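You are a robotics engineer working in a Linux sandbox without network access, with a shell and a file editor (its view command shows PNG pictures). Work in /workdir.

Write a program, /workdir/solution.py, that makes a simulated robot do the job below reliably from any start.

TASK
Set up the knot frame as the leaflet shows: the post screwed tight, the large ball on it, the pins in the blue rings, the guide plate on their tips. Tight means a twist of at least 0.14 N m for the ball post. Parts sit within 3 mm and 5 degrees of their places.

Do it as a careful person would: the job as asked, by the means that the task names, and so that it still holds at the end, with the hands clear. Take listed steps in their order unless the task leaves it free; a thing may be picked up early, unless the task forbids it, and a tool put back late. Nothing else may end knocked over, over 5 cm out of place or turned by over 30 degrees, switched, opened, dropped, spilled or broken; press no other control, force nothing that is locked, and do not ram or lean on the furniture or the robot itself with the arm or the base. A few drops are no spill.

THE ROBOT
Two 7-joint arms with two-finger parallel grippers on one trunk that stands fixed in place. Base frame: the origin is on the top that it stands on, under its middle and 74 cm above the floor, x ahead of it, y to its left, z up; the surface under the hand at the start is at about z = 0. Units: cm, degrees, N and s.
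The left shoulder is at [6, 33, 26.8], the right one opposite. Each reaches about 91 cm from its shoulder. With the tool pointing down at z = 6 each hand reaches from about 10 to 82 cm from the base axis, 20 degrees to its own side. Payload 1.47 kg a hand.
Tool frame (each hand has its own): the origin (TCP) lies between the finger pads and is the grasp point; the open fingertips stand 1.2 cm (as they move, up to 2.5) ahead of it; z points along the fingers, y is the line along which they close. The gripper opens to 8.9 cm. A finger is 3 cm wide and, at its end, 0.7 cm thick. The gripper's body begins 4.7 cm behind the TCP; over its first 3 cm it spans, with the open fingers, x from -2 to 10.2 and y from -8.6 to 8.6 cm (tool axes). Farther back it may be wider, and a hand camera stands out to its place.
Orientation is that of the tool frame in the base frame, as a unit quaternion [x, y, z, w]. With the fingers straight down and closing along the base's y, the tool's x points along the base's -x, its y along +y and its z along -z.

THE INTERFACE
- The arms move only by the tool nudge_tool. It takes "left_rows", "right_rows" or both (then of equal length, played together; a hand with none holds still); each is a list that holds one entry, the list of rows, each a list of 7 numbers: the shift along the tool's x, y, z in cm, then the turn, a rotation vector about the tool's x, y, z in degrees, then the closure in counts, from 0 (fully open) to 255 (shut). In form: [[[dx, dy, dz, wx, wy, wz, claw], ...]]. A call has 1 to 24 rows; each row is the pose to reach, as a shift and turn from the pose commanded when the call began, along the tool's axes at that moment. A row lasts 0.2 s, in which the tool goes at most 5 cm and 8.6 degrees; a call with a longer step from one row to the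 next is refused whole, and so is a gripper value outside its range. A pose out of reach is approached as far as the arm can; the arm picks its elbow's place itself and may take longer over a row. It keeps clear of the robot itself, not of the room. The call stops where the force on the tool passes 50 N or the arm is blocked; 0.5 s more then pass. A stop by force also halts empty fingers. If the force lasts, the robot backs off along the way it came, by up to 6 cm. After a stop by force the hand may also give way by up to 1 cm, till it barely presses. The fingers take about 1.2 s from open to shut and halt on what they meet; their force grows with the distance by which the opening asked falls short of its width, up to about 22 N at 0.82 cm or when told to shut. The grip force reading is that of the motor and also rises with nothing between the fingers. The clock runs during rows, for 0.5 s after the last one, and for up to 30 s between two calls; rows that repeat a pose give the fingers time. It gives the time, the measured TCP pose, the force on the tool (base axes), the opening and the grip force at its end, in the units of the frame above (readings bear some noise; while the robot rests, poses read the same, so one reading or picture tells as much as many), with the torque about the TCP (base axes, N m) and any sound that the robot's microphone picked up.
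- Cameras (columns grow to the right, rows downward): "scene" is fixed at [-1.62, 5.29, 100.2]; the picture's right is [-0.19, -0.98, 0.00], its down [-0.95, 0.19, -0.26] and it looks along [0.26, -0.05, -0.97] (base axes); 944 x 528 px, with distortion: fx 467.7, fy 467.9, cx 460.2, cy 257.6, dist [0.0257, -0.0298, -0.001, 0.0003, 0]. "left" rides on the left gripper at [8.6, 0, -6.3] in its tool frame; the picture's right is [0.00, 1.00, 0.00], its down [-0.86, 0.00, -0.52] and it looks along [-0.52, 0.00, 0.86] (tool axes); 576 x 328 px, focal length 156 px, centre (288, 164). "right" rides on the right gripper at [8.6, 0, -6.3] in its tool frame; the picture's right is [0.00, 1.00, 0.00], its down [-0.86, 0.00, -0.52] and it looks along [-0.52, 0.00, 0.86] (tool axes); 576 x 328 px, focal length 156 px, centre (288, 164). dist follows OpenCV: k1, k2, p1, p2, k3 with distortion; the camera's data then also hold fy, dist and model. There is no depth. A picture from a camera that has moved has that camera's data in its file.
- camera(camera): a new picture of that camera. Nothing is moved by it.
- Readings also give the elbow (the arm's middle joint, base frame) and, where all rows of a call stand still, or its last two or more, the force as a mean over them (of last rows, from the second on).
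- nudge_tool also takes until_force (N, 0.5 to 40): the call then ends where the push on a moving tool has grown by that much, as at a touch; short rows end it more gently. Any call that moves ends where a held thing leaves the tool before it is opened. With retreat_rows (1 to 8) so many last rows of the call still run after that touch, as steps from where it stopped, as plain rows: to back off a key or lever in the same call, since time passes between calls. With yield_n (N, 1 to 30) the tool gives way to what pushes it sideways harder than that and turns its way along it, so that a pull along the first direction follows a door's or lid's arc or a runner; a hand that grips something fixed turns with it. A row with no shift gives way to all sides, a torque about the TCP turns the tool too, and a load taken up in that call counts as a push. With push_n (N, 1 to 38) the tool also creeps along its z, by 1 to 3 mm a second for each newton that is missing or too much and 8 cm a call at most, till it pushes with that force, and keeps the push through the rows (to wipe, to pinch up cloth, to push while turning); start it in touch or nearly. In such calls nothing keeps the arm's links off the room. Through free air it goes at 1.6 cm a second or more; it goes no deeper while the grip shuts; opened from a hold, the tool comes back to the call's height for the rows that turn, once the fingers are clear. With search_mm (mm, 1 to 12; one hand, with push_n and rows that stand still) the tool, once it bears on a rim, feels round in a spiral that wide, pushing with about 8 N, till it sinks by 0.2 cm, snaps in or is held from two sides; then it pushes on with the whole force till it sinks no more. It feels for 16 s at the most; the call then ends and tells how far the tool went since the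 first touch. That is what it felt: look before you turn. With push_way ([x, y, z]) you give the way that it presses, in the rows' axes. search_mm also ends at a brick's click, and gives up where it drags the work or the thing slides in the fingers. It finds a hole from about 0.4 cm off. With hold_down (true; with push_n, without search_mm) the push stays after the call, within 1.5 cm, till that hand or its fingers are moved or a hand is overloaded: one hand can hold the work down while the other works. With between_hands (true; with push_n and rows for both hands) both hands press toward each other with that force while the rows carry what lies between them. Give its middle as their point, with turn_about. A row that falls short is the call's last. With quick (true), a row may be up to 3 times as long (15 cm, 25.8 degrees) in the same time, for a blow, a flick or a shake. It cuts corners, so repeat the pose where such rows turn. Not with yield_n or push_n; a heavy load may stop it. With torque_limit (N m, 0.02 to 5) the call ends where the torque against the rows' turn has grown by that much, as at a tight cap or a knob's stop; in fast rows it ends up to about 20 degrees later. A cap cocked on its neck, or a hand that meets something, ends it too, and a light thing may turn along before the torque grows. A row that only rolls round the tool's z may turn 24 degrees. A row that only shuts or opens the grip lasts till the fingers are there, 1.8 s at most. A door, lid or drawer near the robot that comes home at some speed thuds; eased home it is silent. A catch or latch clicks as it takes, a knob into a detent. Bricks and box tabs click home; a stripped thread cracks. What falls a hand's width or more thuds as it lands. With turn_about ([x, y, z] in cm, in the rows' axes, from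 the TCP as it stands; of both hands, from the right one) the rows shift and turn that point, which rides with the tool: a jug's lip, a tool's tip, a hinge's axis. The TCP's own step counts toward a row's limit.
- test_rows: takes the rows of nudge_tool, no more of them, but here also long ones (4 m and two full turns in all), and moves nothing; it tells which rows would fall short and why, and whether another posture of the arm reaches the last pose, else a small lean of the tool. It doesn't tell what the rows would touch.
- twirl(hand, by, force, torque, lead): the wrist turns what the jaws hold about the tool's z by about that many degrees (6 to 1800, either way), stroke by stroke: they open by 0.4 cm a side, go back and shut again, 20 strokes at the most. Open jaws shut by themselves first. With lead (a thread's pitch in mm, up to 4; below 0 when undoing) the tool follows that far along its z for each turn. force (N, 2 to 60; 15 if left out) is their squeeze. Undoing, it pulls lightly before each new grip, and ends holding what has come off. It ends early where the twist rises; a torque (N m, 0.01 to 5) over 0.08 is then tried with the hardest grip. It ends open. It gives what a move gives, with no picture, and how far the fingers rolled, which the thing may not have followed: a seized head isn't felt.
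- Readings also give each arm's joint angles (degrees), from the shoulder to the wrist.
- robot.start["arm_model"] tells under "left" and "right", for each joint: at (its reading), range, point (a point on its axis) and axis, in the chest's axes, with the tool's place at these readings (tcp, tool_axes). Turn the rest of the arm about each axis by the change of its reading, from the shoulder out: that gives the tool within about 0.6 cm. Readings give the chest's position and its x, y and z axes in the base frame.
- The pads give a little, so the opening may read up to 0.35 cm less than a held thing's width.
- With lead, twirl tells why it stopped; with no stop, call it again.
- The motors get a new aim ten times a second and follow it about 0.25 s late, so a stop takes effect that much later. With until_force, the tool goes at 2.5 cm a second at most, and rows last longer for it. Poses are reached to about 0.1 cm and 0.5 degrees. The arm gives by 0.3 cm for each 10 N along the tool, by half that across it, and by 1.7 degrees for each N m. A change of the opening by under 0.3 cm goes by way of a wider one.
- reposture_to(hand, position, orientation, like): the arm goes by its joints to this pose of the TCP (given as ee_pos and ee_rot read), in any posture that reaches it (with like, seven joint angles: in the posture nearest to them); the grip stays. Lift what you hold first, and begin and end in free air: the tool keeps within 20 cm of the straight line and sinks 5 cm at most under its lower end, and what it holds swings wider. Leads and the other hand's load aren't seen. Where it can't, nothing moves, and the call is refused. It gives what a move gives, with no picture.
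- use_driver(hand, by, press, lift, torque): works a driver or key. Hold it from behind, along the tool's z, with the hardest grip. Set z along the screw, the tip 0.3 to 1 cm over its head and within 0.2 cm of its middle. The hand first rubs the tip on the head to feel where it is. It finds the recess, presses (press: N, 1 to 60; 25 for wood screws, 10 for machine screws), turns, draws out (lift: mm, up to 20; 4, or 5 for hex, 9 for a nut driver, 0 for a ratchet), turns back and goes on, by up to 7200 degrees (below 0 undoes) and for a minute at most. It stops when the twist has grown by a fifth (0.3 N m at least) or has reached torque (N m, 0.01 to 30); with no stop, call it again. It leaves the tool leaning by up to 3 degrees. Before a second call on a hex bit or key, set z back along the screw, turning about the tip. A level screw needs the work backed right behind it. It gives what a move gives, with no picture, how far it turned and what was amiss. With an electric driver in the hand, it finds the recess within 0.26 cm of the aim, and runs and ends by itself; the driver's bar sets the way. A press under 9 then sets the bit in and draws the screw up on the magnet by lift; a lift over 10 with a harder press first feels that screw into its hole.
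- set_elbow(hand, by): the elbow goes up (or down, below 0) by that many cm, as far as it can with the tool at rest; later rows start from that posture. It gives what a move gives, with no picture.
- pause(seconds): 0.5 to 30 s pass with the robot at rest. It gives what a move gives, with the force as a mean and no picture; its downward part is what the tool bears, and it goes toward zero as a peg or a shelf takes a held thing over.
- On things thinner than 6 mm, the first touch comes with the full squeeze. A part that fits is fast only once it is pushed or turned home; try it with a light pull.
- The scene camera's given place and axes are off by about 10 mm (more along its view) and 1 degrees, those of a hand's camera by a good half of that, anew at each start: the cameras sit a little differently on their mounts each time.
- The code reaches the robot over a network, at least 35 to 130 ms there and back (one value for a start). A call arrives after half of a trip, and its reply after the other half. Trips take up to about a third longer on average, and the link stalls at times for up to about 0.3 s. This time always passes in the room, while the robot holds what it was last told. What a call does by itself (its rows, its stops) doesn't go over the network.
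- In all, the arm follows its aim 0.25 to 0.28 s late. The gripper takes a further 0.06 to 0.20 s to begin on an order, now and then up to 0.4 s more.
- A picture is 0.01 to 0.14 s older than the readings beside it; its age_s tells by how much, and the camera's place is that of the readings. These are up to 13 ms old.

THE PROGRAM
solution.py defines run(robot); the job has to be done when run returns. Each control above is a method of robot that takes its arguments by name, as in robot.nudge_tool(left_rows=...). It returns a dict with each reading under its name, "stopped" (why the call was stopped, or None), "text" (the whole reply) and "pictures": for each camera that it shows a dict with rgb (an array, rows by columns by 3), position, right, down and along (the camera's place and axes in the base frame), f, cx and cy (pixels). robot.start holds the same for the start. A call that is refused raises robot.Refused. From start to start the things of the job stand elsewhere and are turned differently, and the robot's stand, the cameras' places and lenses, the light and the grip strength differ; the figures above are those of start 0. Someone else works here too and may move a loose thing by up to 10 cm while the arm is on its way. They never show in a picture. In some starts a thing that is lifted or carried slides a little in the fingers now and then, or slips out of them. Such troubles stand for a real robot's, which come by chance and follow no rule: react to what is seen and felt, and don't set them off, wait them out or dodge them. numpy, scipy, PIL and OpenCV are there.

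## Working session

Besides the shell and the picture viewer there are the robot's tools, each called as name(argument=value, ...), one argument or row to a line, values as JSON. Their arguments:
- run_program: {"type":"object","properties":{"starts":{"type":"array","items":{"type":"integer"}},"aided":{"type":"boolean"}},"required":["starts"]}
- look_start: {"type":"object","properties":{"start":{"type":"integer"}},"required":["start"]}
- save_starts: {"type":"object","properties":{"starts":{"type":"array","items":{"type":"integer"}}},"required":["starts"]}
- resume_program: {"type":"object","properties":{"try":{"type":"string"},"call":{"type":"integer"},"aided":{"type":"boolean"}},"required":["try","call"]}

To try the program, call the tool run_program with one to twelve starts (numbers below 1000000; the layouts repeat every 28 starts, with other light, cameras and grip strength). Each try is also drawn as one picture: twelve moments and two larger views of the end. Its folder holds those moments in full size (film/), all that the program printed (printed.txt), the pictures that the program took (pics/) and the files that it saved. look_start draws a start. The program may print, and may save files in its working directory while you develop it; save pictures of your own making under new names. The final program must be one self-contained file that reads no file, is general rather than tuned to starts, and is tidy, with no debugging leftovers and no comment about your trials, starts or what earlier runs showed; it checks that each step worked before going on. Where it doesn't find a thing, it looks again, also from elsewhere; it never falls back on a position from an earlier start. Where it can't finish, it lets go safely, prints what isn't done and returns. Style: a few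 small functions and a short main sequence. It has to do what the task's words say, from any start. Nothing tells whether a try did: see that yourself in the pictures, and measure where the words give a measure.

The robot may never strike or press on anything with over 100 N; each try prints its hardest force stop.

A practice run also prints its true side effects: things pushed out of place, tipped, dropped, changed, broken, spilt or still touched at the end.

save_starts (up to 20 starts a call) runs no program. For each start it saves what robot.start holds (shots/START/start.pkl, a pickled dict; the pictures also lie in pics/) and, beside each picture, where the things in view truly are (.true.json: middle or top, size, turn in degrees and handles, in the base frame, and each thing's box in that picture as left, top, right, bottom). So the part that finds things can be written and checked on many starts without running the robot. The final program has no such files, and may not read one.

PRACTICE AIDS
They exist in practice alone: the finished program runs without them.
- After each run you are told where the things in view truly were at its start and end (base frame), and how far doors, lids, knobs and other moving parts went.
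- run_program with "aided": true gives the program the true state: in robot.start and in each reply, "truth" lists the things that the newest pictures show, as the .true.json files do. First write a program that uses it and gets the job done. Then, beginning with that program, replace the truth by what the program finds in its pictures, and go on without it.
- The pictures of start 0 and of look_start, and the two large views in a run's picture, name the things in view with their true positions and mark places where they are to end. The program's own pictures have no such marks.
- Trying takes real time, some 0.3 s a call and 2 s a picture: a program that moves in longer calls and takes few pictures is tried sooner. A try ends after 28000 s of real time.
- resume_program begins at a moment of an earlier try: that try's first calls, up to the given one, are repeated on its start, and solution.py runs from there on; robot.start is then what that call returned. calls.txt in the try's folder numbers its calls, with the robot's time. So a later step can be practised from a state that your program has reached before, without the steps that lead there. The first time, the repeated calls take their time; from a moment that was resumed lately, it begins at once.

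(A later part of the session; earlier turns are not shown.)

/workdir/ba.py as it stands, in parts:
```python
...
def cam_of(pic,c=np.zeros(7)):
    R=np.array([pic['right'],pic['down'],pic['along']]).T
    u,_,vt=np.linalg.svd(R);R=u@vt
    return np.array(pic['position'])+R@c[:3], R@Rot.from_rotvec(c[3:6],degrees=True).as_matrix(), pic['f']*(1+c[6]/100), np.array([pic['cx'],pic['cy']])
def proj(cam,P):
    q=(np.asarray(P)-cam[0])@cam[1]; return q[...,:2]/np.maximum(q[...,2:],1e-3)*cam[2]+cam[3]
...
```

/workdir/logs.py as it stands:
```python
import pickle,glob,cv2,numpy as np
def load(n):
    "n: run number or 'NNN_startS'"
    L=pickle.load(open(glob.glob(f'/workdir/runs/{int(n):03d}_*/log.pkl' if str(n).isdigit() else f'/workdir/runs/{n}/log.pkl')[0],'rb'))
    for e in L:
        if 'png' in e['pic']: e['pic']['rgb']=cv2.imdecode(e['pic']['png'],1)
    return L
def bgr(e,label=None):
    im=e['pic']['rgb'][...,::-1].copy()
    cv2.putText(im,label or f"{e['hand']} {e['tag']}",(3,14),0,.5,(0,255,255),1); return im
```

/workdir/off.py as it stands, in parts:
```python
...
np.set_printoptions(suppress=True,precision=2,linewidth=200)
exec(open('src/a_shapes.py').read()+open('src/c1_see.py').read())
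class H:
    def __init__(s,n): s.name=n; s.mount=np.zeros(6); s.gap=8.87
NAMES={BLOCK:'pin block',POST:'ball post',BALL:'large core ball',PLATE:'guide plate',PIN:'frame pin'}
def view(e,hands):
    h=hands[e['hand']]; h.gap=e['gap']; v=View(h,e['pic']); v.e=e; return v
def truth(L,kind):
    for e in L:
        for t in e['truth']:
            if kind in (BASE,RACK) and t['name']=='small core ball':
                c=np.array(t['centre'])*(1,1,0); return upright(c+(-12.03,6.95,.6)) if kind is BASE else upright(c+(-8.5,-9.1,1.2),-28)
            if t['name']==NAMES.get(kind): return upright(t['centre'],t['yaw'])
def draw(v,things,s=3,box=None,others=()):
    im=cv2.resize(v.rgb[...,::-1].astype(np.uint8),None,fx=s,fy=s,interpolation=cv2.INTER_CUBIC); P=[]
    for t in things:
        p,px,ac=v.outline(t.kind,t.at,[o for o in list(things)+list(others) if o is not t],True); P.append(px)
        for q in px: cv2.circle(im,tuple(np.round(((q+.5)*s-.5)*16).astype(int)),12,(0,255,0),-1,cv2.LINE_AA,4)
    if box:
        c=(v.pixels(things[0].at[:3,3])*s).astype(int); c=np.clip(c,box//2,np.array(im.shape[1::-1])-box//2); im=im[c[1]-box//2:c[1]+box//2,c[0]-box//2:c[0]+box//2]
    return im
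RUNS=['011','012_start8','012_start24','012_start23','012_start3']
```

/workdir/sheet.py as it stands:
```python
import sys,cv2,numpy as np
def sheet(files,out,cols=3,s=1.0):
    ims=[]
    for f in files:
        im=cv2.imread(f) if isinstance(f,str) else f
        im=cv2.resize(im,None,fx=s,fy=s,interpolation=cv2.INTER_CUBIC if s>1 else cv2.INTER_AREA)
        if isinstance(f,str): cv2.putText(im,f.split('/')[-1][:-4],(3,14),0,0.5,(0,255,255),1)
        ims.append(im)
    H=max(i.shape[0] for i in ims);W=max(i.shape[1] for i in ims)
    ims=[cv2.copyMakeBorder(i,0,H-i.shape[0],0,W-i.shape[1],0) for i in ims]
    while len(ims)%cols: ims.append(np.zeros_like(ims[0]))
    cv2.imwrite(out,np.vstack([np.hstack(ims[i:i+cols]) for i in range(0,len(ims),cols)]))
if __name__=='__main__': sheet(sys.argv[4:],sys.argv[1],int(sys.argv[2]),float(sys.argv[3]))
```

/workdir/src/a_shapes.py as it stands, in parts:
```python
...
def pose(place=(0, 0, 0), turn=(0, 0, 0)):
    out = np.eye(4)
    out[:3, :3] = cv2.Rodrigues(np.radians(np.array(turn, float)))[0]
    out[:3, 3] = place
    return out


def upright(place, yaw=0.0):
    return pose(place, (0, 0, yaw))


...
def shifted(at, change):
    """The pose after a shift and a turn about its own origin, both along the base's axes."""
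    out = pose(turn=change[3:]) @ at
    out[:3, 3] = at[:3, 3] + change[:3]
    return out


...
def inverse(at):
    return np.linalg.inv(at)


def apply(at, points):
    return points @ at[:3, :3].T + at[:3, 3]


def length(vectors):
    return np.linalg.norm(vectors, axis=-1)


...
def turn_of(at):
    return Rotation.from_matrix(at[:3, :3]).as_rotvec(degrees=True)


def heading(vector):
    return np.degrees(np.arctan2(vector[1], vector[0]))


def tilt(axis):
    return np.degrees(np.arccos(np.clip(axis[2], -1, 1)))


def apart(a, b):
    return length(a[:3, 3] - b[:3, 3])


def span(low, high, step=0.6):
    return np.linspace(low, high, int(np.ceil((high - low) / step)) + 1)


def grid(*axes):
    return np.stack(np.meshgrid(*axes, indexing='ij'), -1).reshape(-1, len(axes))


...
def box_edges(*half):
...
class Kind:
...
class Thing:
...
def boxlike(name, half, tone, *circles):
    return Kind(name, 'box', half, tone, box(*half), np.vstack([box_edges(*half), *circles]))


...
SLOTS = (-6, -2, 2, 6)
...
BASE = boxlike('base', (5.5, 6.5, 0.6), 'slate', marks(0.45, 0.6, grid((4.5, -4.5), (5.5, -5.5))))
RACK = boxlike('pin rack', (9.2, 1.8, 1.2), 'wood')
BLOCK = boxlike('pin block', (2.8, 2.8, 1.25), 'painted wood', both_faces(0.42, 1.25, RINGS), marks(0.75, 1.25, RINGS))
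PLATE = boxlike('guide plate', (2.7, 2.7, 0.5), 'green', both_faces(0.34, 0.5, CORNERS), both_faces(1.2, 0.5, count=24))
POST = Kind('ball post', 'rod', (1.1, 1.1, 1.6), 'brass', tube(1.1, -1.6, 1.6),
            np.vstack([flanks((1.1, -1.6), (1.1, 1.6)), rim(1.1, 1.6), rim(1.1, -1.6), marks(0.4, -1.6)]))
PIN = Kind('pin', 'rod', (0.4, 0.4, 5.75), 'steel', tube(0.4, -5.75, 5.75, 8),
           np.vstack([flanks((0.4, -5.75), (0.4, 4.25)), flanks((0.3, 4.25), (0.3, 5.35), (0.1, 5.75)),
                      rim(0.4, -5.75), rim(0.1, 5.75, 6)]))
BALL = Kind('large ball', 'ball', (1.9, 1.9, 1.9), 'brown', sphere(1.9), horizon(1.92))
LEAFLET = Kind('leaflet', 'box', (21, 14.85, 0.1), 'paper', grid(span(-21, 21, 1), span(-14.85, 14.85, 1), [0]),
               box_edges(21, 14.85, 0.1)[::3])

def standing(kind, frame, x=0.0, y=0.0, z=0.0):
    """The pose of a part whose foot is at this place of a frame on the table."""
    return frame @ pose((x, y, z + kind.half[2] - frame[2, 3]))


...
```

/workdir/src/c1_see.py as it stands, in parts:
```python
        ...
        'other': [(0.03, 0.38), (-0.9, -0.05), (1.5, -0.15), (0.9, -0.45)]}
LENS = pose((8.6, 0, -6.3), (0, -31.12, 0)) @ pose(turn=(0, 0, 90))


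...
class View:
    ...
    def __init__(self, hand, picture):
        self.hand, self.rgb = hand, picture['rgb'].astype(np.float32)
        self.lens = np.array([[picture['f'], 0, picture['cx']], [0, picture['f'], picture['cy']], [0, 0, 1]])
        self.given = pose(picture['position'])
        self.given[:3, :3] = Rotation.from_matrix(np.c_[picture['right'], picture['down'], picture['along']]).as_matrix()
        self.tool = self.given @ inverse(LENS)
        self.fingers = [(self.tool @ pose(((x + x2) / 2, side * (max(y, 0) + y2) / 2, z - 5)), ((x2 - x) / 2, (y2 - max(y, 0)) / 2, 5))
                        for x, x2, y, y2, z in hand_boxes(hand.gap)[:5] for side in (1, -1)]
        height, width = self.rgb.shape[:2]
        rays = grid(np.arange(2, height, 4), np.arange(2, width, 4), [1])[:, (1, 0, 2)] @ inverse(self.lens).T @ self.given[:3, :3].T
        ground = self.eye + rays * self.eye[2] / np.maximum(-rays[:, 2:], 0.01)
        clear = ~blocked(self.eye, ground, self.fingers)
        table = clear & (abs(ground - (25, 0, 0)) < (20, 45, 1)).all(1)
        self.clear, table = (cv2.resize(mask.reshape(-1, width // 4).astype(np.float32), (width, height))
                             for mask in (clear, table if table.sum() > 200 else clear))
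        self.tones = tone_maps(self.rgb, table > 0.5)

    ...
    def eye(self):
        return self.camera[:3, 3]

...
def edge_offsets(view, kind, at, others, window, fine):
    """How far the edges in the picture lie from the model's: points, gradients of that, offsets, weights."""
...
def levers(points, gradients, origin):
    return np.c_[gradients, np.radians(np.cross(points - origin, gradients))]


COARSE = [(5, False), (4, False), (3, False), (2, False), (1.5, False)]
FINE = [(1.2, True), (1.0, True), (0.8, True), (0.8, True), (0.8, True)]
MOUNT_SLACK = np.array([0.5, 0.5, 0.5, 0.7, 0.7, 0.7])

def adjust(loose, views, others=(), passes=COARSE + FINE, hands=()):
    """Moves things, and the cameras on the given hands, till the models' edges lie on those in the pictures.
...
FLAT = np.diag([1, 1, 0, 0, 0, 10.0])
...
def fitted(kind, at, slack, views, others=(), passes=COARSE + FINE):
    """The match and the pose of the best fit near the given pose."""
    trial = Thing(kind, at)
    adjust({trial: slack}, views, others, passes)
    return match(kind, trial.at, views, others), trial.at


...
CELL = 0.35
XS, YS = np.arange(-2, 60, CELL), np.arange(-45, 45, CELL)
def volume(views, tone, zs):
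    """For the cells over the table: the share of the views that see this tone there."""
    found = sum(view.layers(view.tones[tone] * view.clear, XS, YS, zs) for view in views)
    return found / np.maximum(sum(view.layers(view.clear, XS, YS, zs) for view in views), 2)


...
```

View /workdir/v/a.png

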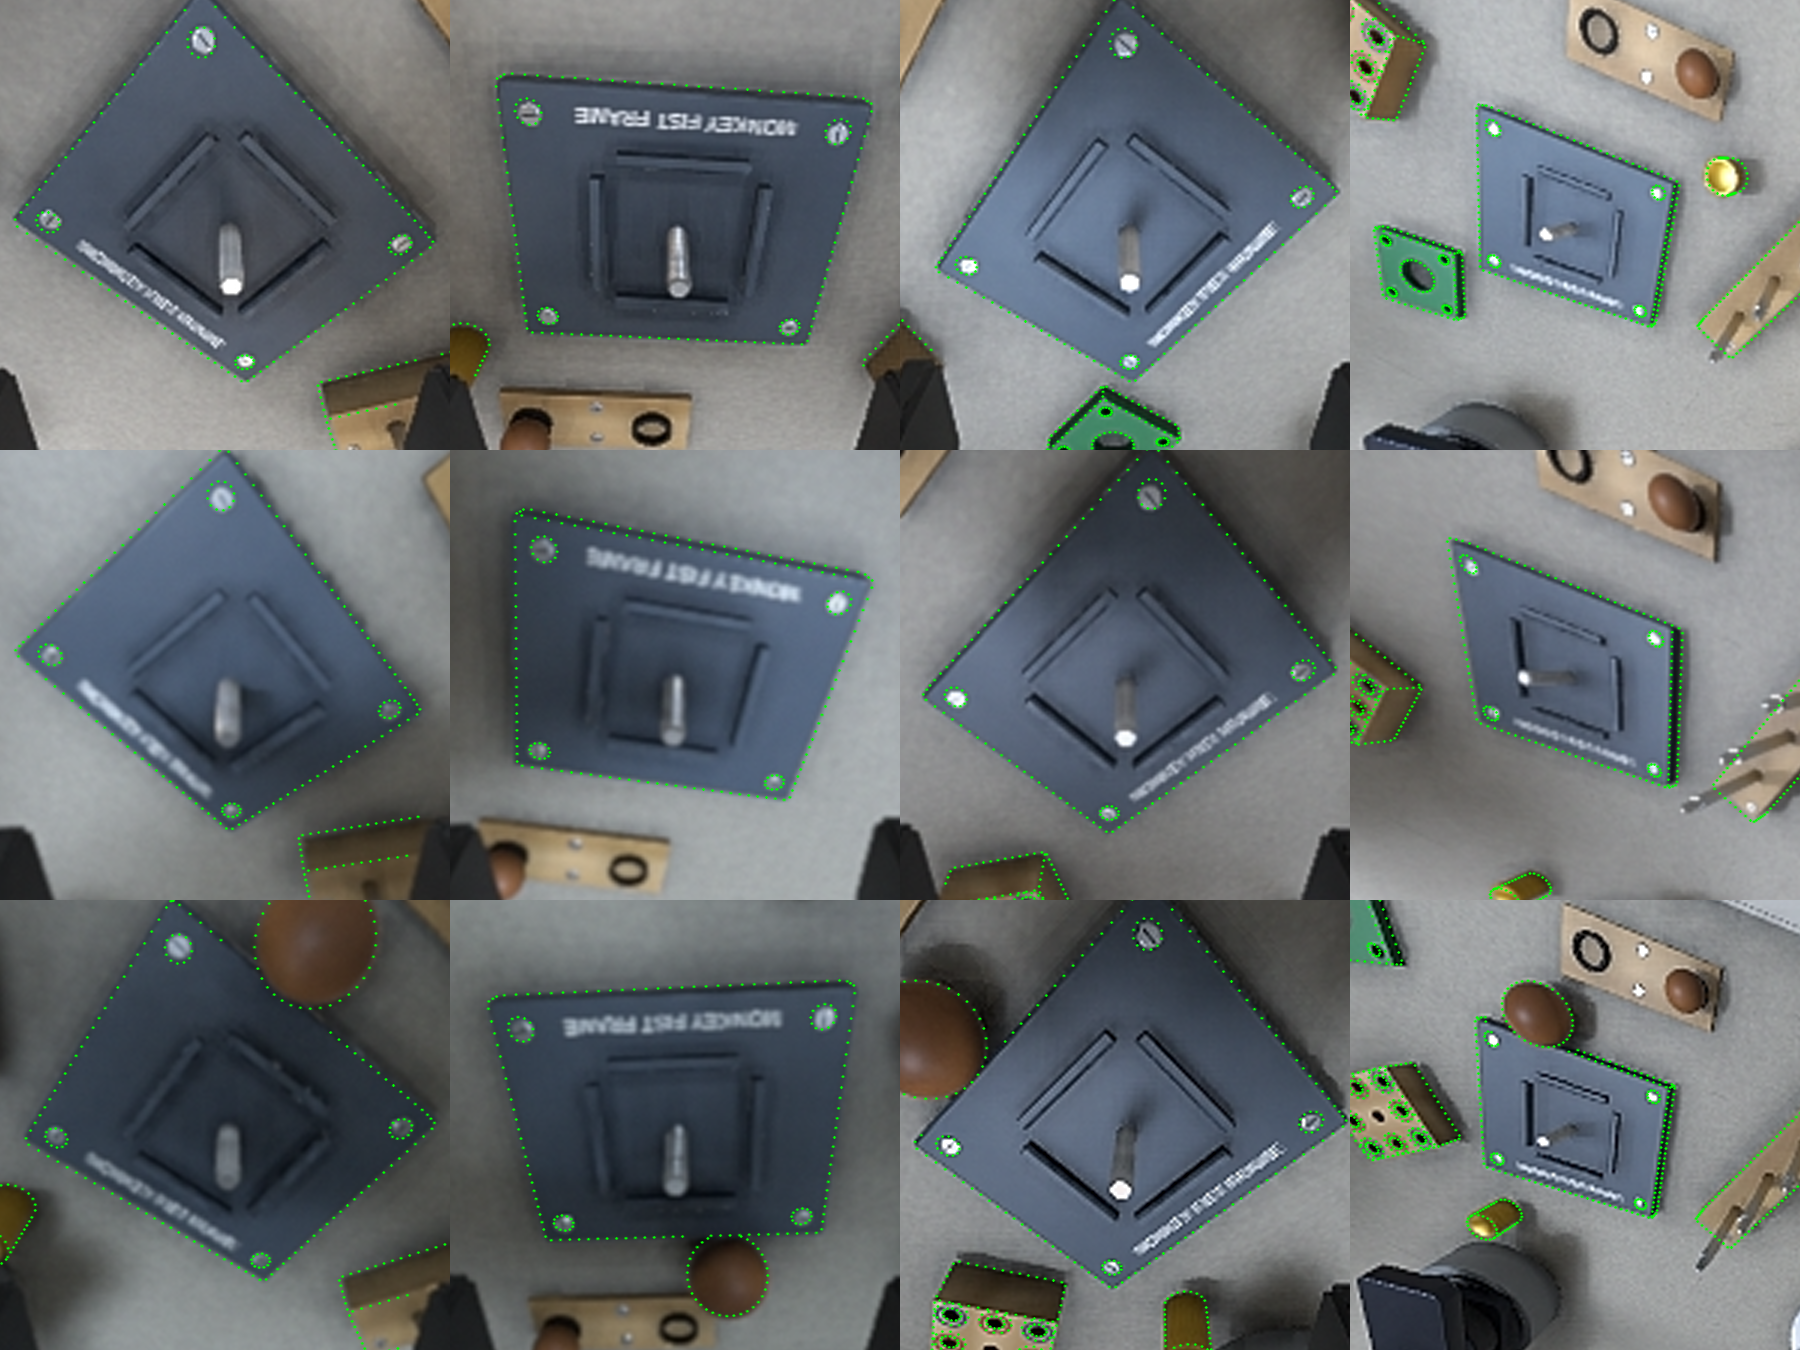

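```bash
cd /workdir && cat >> off.py <<'E'
def setup(r,ee=False):
    L=load(r); hands={n:H(n) for n in('left','right')}
    V=[view(e,hands) for e in L[:12]]
    if ee:
        for v in V: v.given=v.e['tool']@LENS
    T={k:Thing(k,truth(L,k)) for k in(BASE,RACK,BLOCK,PLATE,POST,BALL)}
    for k in(BLOCK,PLATE,POST): T[k].at[2,3]=k.half[2]
    F=list(T.values())
    adjust({T[BASE]:FLAT},V,F,[(8,False),(6,False)]+COARSE,list(hands.values()))
    adjust({t:FLAT for t in F},V,F,COARSE[2:]+FINE+FINE,list(hands.values()))
    return L,hands,V,T
E
cat > t5.py <<'E'
from off import *
acc={}
for r in RUNS:
  for ee in (True,False):
    L,hands,V,T=setup(r,ee); F=list(T.values())
    res=[]
    for v in V:
        for t in F:
            p,g,o,w=edge_offsets(v,t.kind,t.at,[x for x in F if x is not t],1.0,True); res+=list(abs(o[w>.5]))
    print(r,ee,*[h.mount for h in hands.values()],'res',np.mean(res).round(3),[round(float(apart(t.at,truth(L,k))),2) for k,t in T.items()])
  out=[]
  for v in V:
      h=H('x'); h.mount=v.hand.mount.copy(); old=v.hand; v.hand=h
      adjust({t:FLAT*0 for t in F},[v],F,FINE+FINE,[h]); out.append(h.mount-old.mount); 
      for t in F:
            p,g,o,w=edge_offsets(v,t.kind,t.at,[x for x in F if x is not t],1.0,True)
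            if len(p) and t.kind.form=='box':
                q=apply(inverse(t.at),p); gl=g@t.at[:3,:3]
                for qq,gg,oo,ww in zip(q,gl,o,w):
                    for ax in(0,1):
                        if ww>.5 and abs(abs(qq[ax])-t.kind.half[ax])<1e-3 and abs(abs(qq[2])-t.kind.half[2])<1e-3 and abs(gg[ax])>4: acc.setdefault((t.kind.name,ax,'top' if qq[2]>0 else 'bot'),[]).append(oo/gg[ax]*np.sign(qq[ax]))
      v.hand=old
  print('   per-view rms',np.sqrt((np.array(out)**2).mean(0)))
for k in sorted(acc): print(k,len(acc[k]),np.median(acc[k]).round(3))
E
python3 t5.py
```

```text
011 True [-0.02 -0.09 -0.15 -0.22  0.61  0.43] [-0.43  0.28 -0.68 -0.02  0.1  -0.36] res 0.398 [0.05, 0.2, 0.05, 0.06, 0.05, 0.07]
011 False [ 0.02 -0.08 -0.24 -0.24  0.49  0.51] [-0.37  0.23 -0.65 -0.1  -0.08 -0.08] res 0.439 [0.06, 0.17, 0.09, 0.08, 0.13, 0.11]
   per-view rms [0.13 0.17 0.14 0.26 0.16 0.16]
012_start8 True [ 0.25 -0.22 -0.62 -0.    0.69  0.8 ] [ 0.   -0.26 -0.36 -0.08  0.05 -0.66] res 0.417 [0.05, 0.18, 0.06, 0.09, 0.08, 0.07]
012_start8 False [ 0.25 -0.22 -0.66 -0.03  0.59  0.92] [ 0.04 -0.22 -0.22  0.05 -0.08 -0.57] res 0.428 [0.04, 0.18, 0.08, 0.13, 0.15, 0.08]
   per-view rms [0.14 0.23 0.14 0.25 0.14 0.17]
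012_start24 True [ 0.13 -0.03 -0.23  0.43 -0.31 -0.05] [ 1.08 -0.12  0.84 -0.05 -0.05 -0.14] res 0.411 [0.04, 0.16, 0.12, 0.06, 0.1, 0.05]
012_start24 False [ 0.09 -0.04 -0.26  0.35 -0.21 -0.1 ] [ 1.14 -0.15  0.85 -0.1  -0.13 -0.16] res 0.428 [0.07, 0.18, 0.11, 0.08, 0.09, 0.08]
   per-view rms [0.12 0.09 0.24 0.24 0.3  0.16]
012_start23 True [-0.04 -0.18 -1.57 -0.17 -0.03  0.04] [ 0.06  0.51 -1.01  0.09 -0.03  0.24] res 0.354 [0.05, 0.17, 0.14, 0.08, 0.11, 0.06]
012_start23 False [-0.07 -0.2  -1.79 -0.26  0.01  0.11] [ 0.15  0.46 -0.95  0.01 -0.22  0.35] res 0.378 [0.09, 0.15, 0.13, 0.13, 0.15, 0.06]
   per-view rms [0.13 0.24 0.21 0.44 0.16 0.13]
012_start3 True [-0.17  0.1  -0.61  0.11 -0.26 -0.38] [ 0.19 -0.6  -0.25  0.03 -0.14  0.24] res 0.399 [0.06, 0.23, 0.1, 0.05, 0.02, 0.05]
012_start3 False [-0.16  0.09 -0.62  0.02 -0.36 -0.3 ] [ 0.11 -0.59 -0.1   0.1  -0.02  0.25] res 0.426 [0.05, 0.23, 0.14, 0.06, 0.03, 0.06]
   per-view rms [0.11 0.3  0.27 0.18 0.22 0.22]
('base', 0, 'bot') 821 -0.02
('base', 0, 'top') 1778 -0.008
('base', 1, 'bot') 795 -0.041
('base', 1, 'top') 1454 -0.011
('guide plate', 0, 'bot') 372 -0.024
('guide plate', 0, 'top') 599 0.006
('guide plate', 1, 'bot') 431 -0.036
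('guide plate', 1, 'top') 610 0.004
('pin block', 0, 'bot') 281 -0.023
('pin block', 0, 'top') 643 -0.011
('pin block', 1, 'bot') 318 -0.015
('pin block', 1, 'top') 683 -0.014
('pin rack', 0, 'bot') 136 -0.085
('pin rack', 0, 'top') 176 -0.009
('pin rack', 1, 'bot') 791 -0.097
('pin rack', 1, 'top') 1121 0.009
```

```bash
cd /workdir
cat > t5.py <<'E'
from off import *
import off
def resid(V,F,only=None):
    res=[]
    for v in V:
        for t in only or F:
            p,g,o,w=edge_offsets(v,t.kind,t.at,[x for x in F if x is not t],1.0,True); res+=list(abs(o[w>.5]))
    return np.mean(res).round(3)
for r in RUNS:
    L,hands,V,T=setup(r,True); F=list(T.values()); H_=list(hands.values())
    out=[]
    G=[view(v.e,hands).given for v in V]
    for k in(-.3,0,.3,.6):
        for v,g in zip(V,G):
            a=v.e['tool']@LENS; d=inverse(a)@g; v.given=a@pose(d[:3,3]*k,turn_of(d)*k)
        adjust({t:FLAT for t in F},V,F,FINE+FINE,H_); out.append(resid(V,F))
    for v in V: v.given=v.e['tool']@LENS
    o2=[]
    for f in(.99,.995,1,1.005,1.01):
        for v in V: v.lens[0,0]=v.lens[1,1]=156.2*f
        adjust({t:FLAT for t in F},V,F,FINE+FINE,H_); o2.append([resid([v for v in V if v.hand is h],F) for h in H_])
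    for v in V: v.lens[0,0]=v.lens[1,1]=156.2
    adjust({t:FLAT for t in F},V,F,FINE+FINE,H_)
    print(r,'mix',*out,'| f',*[' '.join(map(str,x))+' /' for x in np.array(o2).T])
    from scipy.optimize import minimize
    best=[]
    for h in((9.2,1.8,1.2),(9.2,1.8,1.1),(9.1,1.75,1.2),(9.1,1.7,1.2),(9.0,1.7,1.25),(9.2,1.7,1.2),(9.2,1.7,1.3),(9.1,1.7,1.3),(9.1,1.7,1.4),(9,1.6,1.4)):
        k=boxlike('r',h,'wood'); t=Thing(k,T[RACK].at.copy()); t.at[2,3]=h[2]; adjust({t:FLAT},V,[x for x in F if x.kind is not RACK],FINE+FINE); best.append((float(resid(V,[t])),h,t.at))
    best.sort(key=lambda b:b[0]); print('   ',[b[:2] for b in best[:4]])
    pins={tuple(t['centre']) for e in L[:12] for t in e['truth'] if t['name']=='frame pin'}
    print('   ',apply(inverse(best[0][2]),np.array(sorted(pins)))[:,:2].ravel(),heading(best[0][2][:3,0]).round(2))
E
python3 t5.py
```

```text
011 mix 0.411 0.398 0.399 0.411 | f 0.416 0.399 0.389 0.387 0.395 / 0.437 0.418 0.407 0.406 0.413 /
    [(0.374, (9.2, 1.8, 1.1)), (0.452, (9.1, 1.75, 1.2)), (0.473, (9.1, 1.7, 1.4)), (0.479, (9.2, 1.8, 1.2))]
    [-6.2   0.06 -2.22  0.03  1.8   0.13  5.78  0.1 ] -28.07
012_start8 mix 0.424 0.417 0.412 0.414 | f 0.445 0.438 0.434 0.43 0.434 / 0.437 0.414 0.399 0.397 0.407 /
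    [(0.462, (9.1, 1.7, 1.4)), (0.483, (9.2, 1.8, 1.1)), (0.503, (9.1, 1.75, 1.2)), (0.504, (9.1, 1.7, 1.2))]
    [-6.08 -0.06 -2.1  -0.09  1.92  0.02  5.91 -0.  ] -28.13
012_start24 mix 0.415 0.41 0.408 0.415 | f 0.409 0.403 0.398 0.399 0.405 / 0.437 0.426 0.419 0.416 0.424 /
    [(0.385, (9.2, 1.8, 1.1)), (0.423, (9, 1.6, 1.4)), (0.441, (9.1, 1.7, 1.4)), (0.45, (9.1, 1.75, 1.2))]
    [-6.18  0.09 -2.19  0.08  1.83  0.2   5.81  0.18] -28.27
012_start23 mix 0.359 0.353 0.356 0.367 | f 0.406 0.36 0.352 0.358 0.371 / 0.382 0.364 0.356 0.359 0.366 /
    [(0.271, (9.2, 1.8, 1.1)), (0.357, (9.1, 1.7, 1.4)), (0.385, (9.2, 1.8, 1.2)), (0.397, (9.1, 1.75, 1.2))]
    [-6.2   0.04 -2.22  0.    1.81  0.1   5.79  0.06] -27.94
012_start3 mix 0.403 0.398 0.401 0.41 | f 0.393 0.39 0.39 0.396 0.411 / 0.45 0.423 0.408 0.403 0.409 /
    [(0.437, (9, 1.6, 1.4)), (0.455, (9.1, 1.7, 1.2)), (0.479, (9.1, 1.75, 1.2)), (0.486, (9.2, 1.8, 1.1))]
    [-6.06 -0.17 -2.12 -0.12  1.95 -0.1   5.93 -0.14] -28.02
```

```bash
cd /workdir && cat > t5.py <<'E'
from off import *
for r in RUNS:
    L,hands,V,T=setup(r,True); F=[t for t in T.values() if t.kind is not RACK]; H_=list(hands.values())
    adjust({t:FLAT for t in F},V,F,FINE+FINE,H_)
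    V2=[view(e,hands) for e in L if e['tag']=='check pin'][:7]
    for v in V2: v.given=v.e['tool']@LENS
    h=np.array([9.2,1.8,1.1]); at=T[RACK].at.copy()
    for it in range(12):
        k=boxlike('r',tuple(h),'wood'); at[2,3]=h[2]; A=[];B=[];W=[]
        for v in V+V2:
            p,g,o,w=edge_offsets(v,k,at,F,1.5 if it<4 else 1,True)
            q=apply(inverse(at),p); gl=g@at[:3,:3]
            A.append(np.c_[levers(p,g,at[:3,3])[:,(0,1,5)],gl[:,0]*q[:,0]/h[0],gl[:,1]*q[:,1]/h[1],gl[:,2]*(q[:,2]/h[2]+1)]);B.append(o);W.append(w/(1+(o/.6)**2))
        A,B,W=np.vstack(A),np.hstack(B),np.hstack(W); d=np.linalg.solve(A.T*W@A,A.T*W@B)
        at=shifted(at,np.array([d[0],d[1],0,0,0,d[2]])); h+=d[3:]
    pins={tuple(t['centre']) for e in L[:12] for t in e['truth'] if t['name']=='frame pin'}
    print(r,h,apply(inverse(at),np.array(sorted(pins)))[:,:2].ravel(),heading(at[:3,0]).round(2))
    if r=='012_start3':
        t=Thing(k,at); P=[Thing(PIN,standing(PIN,at,x,0,.4)) for x in SLOTS]
        sheet([draw(v,[t]+P,2) for v in(V2[0],V2[2],V[4],V2[5])],'v/a.png',2,.8)
E
python3 t5.py
```

```text
011 [9.   1.79 1.13] [-6.01  0.   -2.03 -0.04  1.99  0.06  5.98  0.02] -27.91
012_start8 [9.   1.78 1.13] [-6.01 -0.04 -2.03 -0.07  1.99  0.03  5.97  0.  ] -28.03
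012_start24 [9.02 1.77 1.12] [-6.    0.03 -2.02  0.01  2.    0.12  5.99  0.09] -28.16
012_start23 [9.01 1.79 1.13] [-6.01 -0.01 -2.03 -0.04  1.99  0.06  5.98  0.02] -27.99
012_start3 [9.   1.77 1.14] [-6.01 -0.03 -2.08  0.03  1.99  0.05  5.98  0.01] -28.04
```

View /workdir/v/a.png

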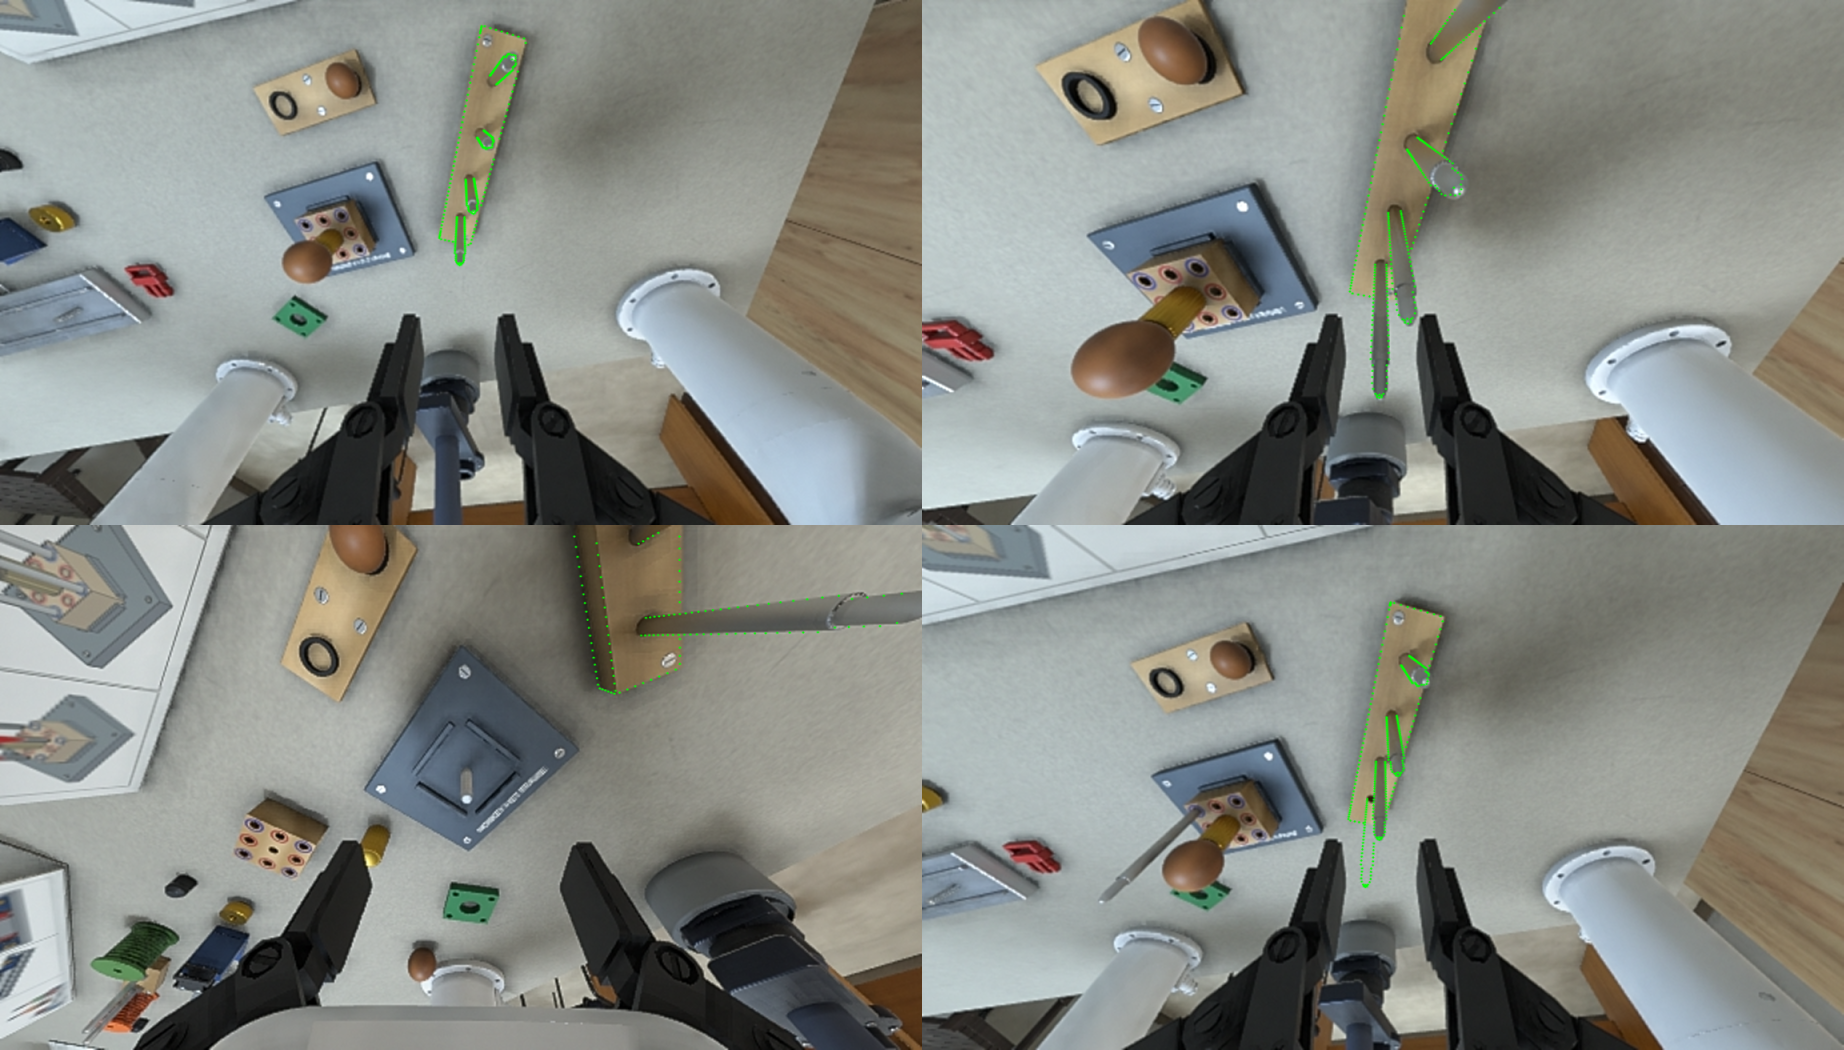

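```bash
cd /workdir && python3 - <<'E'
s=open('src/a_shapes.py').read()
s=s.replace("(9.2, 1.8, 1.2), 'wood'","(9.0, 1.8, 1.1), 'wood'")
s=s.replace("""LEAFLET = Kind('leaflet', 'box', (21, 14.85, 0.1), 'paper', grid(span(-21, 21, 1), span(-14.85, 14.85, 1), [0]),
               box_edges(21, 14.85, 0.1)[::3])""","""LEAFLET = Kind('leaflet', 'box', (14.85, 21, 0.05), 'paper', grid(span(-14.85, 14.85, 1), span(-21, 21, 1), [0]),
               box_edges(14.85, 21, 0.05)[::3])""")
open('src/a_shapes.py','w').write(s)
s=open('src/c1_see.py').read()
s=s.replace("""LENS = pose((8.6, 0, -6.3), (0, -31.12, 0)) @ pose(turn=(0, 0, 90))
""","")
s=s.replace("""        self.given = pose(picture['position'])
        self.given[:3, :3] = Rotation.from_matrix(np.c_[picture['right'], picture['down'], picture['along']]).as_matrix()
        self.tool = self.given @ inverse(LENS)
""","""        self.tool, self.given = hand.tool, hand.tool @ hand.holder
""")
s=s.replace("np.array([0.5, 0.5, 0.5, 0.7, 0.7, 0.7])","np.array([0.7, 0.7, 1.0, 0.7, 0.7, 0.7])")
s+='''

def find_leaflet(views):
    """The leaflet's pose, from the line where its cool white meets the table."""
    paper = volume(views, 'paper', np.array([0.2]))[..., 0]
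    feet, best = grid(span(31, 56, 0.4), span(-20, 20, 1.5), [0]), (-np.inf, None)
    for yaw in span(-20, 20, 2):
        across = apply(upright((0, 0, 0), yaw), grid((-1, 1), span(-21, 21, 1.5), [0]))
        cells = ((feet[:, None, :2] + across[:, :2] - (XS[0], YS[0])) / CELL).astype(np.float32)
        before, beyond = np.split(cv2.remap(paper, cells[..., 1], cells[..., 0], cv2.INTER_LINEAR), 2, 1)
        scores = np.clip(beyond - before, -1, 1).mean(1)
        best = max(best, (scores.max(), upright(feet[scores.argmax()], yaw)), key=lambda b: b[0])
    return best[0], best[1] @ pose(turn=(0, -63.2, 0)) @ pose((14.85, 0, 0))
'''
open('src/c1_see.py','w').write(s)
s=open('off.py').read()
s=s.replace("s.gap=8.87","s.gap=8.87; s.holder=LENS").replace("class H:","LENS = pose((8.6, 0, -6.3), (0, -31.12, 0)) @ pose(turn=(0, 0, 90))\nclass H:").replace("h.gap=e['gap'];","h.gap=e['gap']; h.tool=e['tool'];")
s=s.replace("(-8.5,-9.1,1.2)","(-8.5,-9.1,1.1)")
open('off.py','w').write(s)
E
cat > t6.py <<'E'
from off import *
for r in RUNS:
    L,hands,V,T=setup(r); F=list(T.values())
    tl=[t for e in L for t in e['truth'] if t['name']=='knot frame leaflet'][0]; TL=upright((*tl['centre'][:2],0),tl['yaw']+90)@pose((-9.65,0,0))@pose(turn=(0,-63.2,0))@pose((14.85,0,0))
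    for vs in (V[:3],V):
        sc,a=find_leaflet(vs); s2,b=fitted(LEAFLET,a,FLAT*3,vs,[],[(8,False)]+COARSE); print(r,'leaflet',round(sc,2),(inverse(TL)@a)[:3,3],turn_of(inverse(TL)@a),round(s2,2),(inverse(TL)@b)[:3,3],turn_of(inverse(TL)@b))
    out={}
    for e in L[12:]:
        if e['tag']=='search': continue
        kind={k.name:k for k in(BLOCK,POST,BALL,PLATE,PIN)}[e['tag'].split(' ',1)[1]]
        v=view(e,hands); B=[]
        for n,a in e['belief']:
            k={k.name:k for k in(BLOCK,POST,BALL,PLATE,PIN)}.get(n)
            if k and a is not None: B.append(Thing(k,a@pose((0,0,k.half[2]))))
        me=min([t for t in B if t.kind is kind],key=lambda t:length(t.at[:2,3]-e['tool'][:2,3])); others=[t for t in B if t is not me]+[T[BASE],T[RACK]]
        tr=[t for t in e['truth'] if t['name']==NAMES[kind]]
        if not tr: continue
        tr=min(tr,key=lambda t:length(t['centre']-me.at[:3,3]))
        if e['tag'].startswith('held'):
            slack=np.kron(np.eye(2),e['tool'][:3,:3])@np.diag([.15,.05,.5,.5,2,.5])
        else: slack=FLAT
        s,a=fitted(kind,me.at,slack,[v],others)
        err=e['tool'][:3,:3].T@(a[:3,3]-tr['centre'])
        out.setdefault(e['tag'],[]).append(f"{s:.2f}{err}"+(f" t{tilt(a[:3,2]):.1f}" if e['tag'][0]=='h' else ''))
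    if r in('012_start8','012_start23'):
        for k,v in out.items(): print('  ',k,' | '.join(v))
E
python3 t6.py
```

```text
011 leaflet 0.88 [ 0.01 -0.02 -0.03] [0.89 0.   0.45] 0.55 [ 0.1   0.71 -0.21] [ 0.46 -0.    0.23]
011 leaflet 0.94 [ 0.01 -0.02 -0.03] [0.89 0.   0.45] 0.41 [ 0.25  0.33 -0.5 ] [-0. -0. -0.]
012_start8 leaflet 0.83 [-0.17 -0.61  0.34] [ 0.89 -0.    0.45] 0.51 [ 0.03  0.1  -0.06] [-0.29 -0.   -0.15]
012_start8 leaflet 0.87 [-0.12  0.68  0.25] [-0.89 -0.   -0.45] 0.42 [ 0.17 -0.   -0.34] [-0.28 -0.   -0.14]
   check pin block 0.71[ 0.06  0.05 -0.  ] | 0.01[-3.66 -5.31  0.01] | 0.81[ 0.06 -0.05 -0.  ] | 0.86[ 0.06 -0.02  0.  ] | 0.86[ 0.07 -0.    0.  ] | 0.93[-0.03 -0.03  0.05]
   held pin block 0.76[ 0.08  0.03 -0.01] t0.4 | 0.59[ 0.09 -0.04 -0.11] t0.4
   check ball post 0.90[-0.01 -0.03  0.  ] | 0.93[-0.04 -0.    0.01] | 0.89[-0.03  0.    0.01] | 0.93[ 0.04  0.03 -0.01]
   held ball post 0.87[-0.05 -0.07  0.01] t0.7 | 0.91[-0.04 -0.05 -0.  ] t0.6
   check large ball 0.84[-0.08 -0.04 -0.04] | 0.86[-0.05 -0.04 -0.03] | 0.85[-0.07 -0.01 -0.04] | 0.74[-0.04 -0.03  0.02] | 0.74[ 0.01 -0.05 -0.01] | 0.56[-0.06 -0.05  0.03] | 0.78[ 0.01 -0.03 -0.  ]
   held large ball 0.62[-0.06  0.    0.02] t0.0 | 0.55[-0.02 -0.02 -0.08] t0.1
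   check pin 0.27[-0.02 -0.06  0.05] | 0.35[-0.02 -0.05  0.05] | 0.17[-0.07 -0.05  0.05] | 0.90[-0.04 -0.05  0.05] | 0.03[0.34 0.7  0.05] | 0.32[-0.02 -0.09  0.05] | 0.37[-0.04 -0.04  0.05] | 0.34[ 0.   -0.04  0.05] | -0.19[0.07 0.48 0.05] | 0.30[-0.02  0.02  0.05] | 0.52[-0.06  0.02  0.05] | 0.63[-0.05  0.02  0.05] | 0.29[0.15 0.   0.05] | 0.13[0.09 0.01 0.05] | 0.09[0.03 0.   0.05] | -0.00[-13.75  -0.02  -7.62] | 0.02[-13.69   0.03  -7.7 ]
   held pin 0.09[-0.05 -0.02 -0.01] t0.1 | 0.71[ 0.05 -0.09  0.07] t0.9 | 0.08[ 0.   -0.01 -0.03] t0.4 | 0.09[-0.   -0.07  0.1 ] t1.0 | 0.10[ 0.   -0.06  0.06] t0.4 | 0.05[-0.05  0.04 -0.01] t0.3 | 0.09[ 0.05 -0.04 -2.5 ] t1.4
012_start24 leaflet 0.97 [-0.14 -0.72  0.27] [ 0.89 -0.    0.45] 0.34 [ 0.02  0.49 -0.03] [ 0.87 -0.    0.44]
012_start24 leaflet 0.9 [ 0.05  0.52 -0.11] [-0.89  0.   -0.45] 0.4 [ 0.15  0.29 -0.29] [-0.  0. -0.]
012_start23 leaflet 0.91 [-0.16 -1.02  0.32] [1.79 0.   0.9 ] 0.42 [ 0.11 -0.26 -0.22] [1.62 0.   0.82]
012_start23 leaflet 0.93 [-0.1   0.27  0.2 ] [-0.  0. -0.] 0.42 [ 0.2   0.02 -0.39] [0.49 0.   0.25]
   check large ball 0.84[-0.01 -0.06 -0.  ] | 0.88[-0.03 -0.05  0.  ] | 0.77[-0.13  0.   -0.  ] | 0.84[0.   0.01 0.  ] | 0.77[ 0.03 -0.02  0.  ] | 0.84[0.   0.01 0.  ] | 0.75[-0.13  0.02  0.  ] | 0.78[-0.04  0.02  0.  ]
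   held large ball 0.78[-0.07  0.03 -0.08] t0.1 | 0.76[-0.02  0.03 -0.08] t0.4 | 0.74[-0.05  0.   -0.01] t0.0 | 0.82[-0.1   0.08 -0.04] t0.2
   check pin block 0.79[ 0.04 -0.02 -0.  ] | 0.81[ 0.03 -0.01  0.  ] | 0.83[-0.05  0.02  0.  ] | 0.92[0.01 0.03 0.05]
   held pin block 0.54[ 0.09  0.01 -0.21] t0.8 | 0.85[ 0.12  0.05 -0.1 ] t1.0
   check ball post 0.83[-0.   -0.01  0.  ] | 0.92[-0.01  0.    0.  ] | 0.93[-0.07  0.02  0.02] | 0.93[-0.03 -0.02  0.01]
   held ball post 0.91[-0.22  0.03  0.09] t0.4 | 0.91[-0.13 -0.02  0.06] t1.1
   check pin 0.25[0.   0.   0.05] | 0.44[-0.11 -0.03  0.05] | 0.29[-0.1  -0.01  0.05] | 0.30[-0.16  0.09  0.05] | 0.23[ 0.01 -0.11  0.05] | 0.55[-0.12 -0.07  0.05] | 0.66[-0.08 -0.06  0.05] | 0.59[0.   0.06 0.05] | 0.27[-0.02  0.02  0.05] | 0.53[-0.08  0.06  0.05] | 0.81[-0.12  0.04  0.05] | 0.24[-0.01  0.03  0.05] | 0.27[ 0.01 -0.02  0.05] | 0.43[-0.09  0.    0.05] | 0.44[-0.13  0.    0.05] | 0.88[-0.19 -0.02  0.05]
   held pin 0.15[-0.03  0.01  0.  ] t0.3 | 0.27[ 0.   -0.03 -0.12] t0.4 | 0.19[-0.05  0.03 -0.05] t0.6 | 0.19[ 0.03 -0.01 -0.04] t0.4 | 0.33[-0.12  0.05 -0.35] t0.1 | 0.09[-0.03  0.07 -0.03] t0.1 | 0.38[-0.08  0.01  0.01] t0.2 | 0.67[ 0.08  0.   -0.1 ] t0.4
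   check guide plate 0.91[-0.01 -0.06  0.  ] | 0.94[-0.04 -0.02 -0.  ] | 0.94[-0.07 -0.01  0.  ] | 0.93[ 0.    0.01 -0.  ]
   held guide plate 0.76[-0.02  0.1  -0.12] t0.2 | 0.66[-0.02  0.02 -0.05] t0.3
012_start3 leaflet 0.75 [-0.09 -1.1   0.19] [-0. -0. -0.] 0.53 [ 0.11  0.1  -0.21] [ 0.3  -0.    0.15]
012_start3 leaflet 0.87 [-0.09 -1.1   0.19] [-0. -0. -0.] 0.45 [ 0.16 -0.04 -0.32] [ 0.23 -0.    0.12]
```

```bash
cd /workdir
python3 -c "
from logs import *; from sheet import sheet
from ba import *
ims=[]
for r in ['012_start8','012_start23','012_start3','011']:
    H=[e for e in load(r) if e['tag']=='held pin']
    ims+=[bgr(e,' ')[125:285,258:318] for e in (H[0],H[2],H[-1] if r=='012_start8' else H[4])]
sheet(ims,'v/a.png',12,2.5)
ims=[]
for r in ['012_start8','012_start24']:
    for e in [e for e in load(r) if e['tag']=='search'][-2:]:
        c=[t['centre'] for t in e['truth'] if t['name']=='frame pin' and t['tilt']>45][0]; u,v=proj(cam_of(e['pic']),c).astype(int)
        ims.append(bgr(e,' ')[v-35:v+40,u-37:u+38])
sheet(ims,'v/b.png',4,6)
sheet(['v/a.png','v/b.png'],'v/a.png',1,1)"
```

```text
(no output)
```

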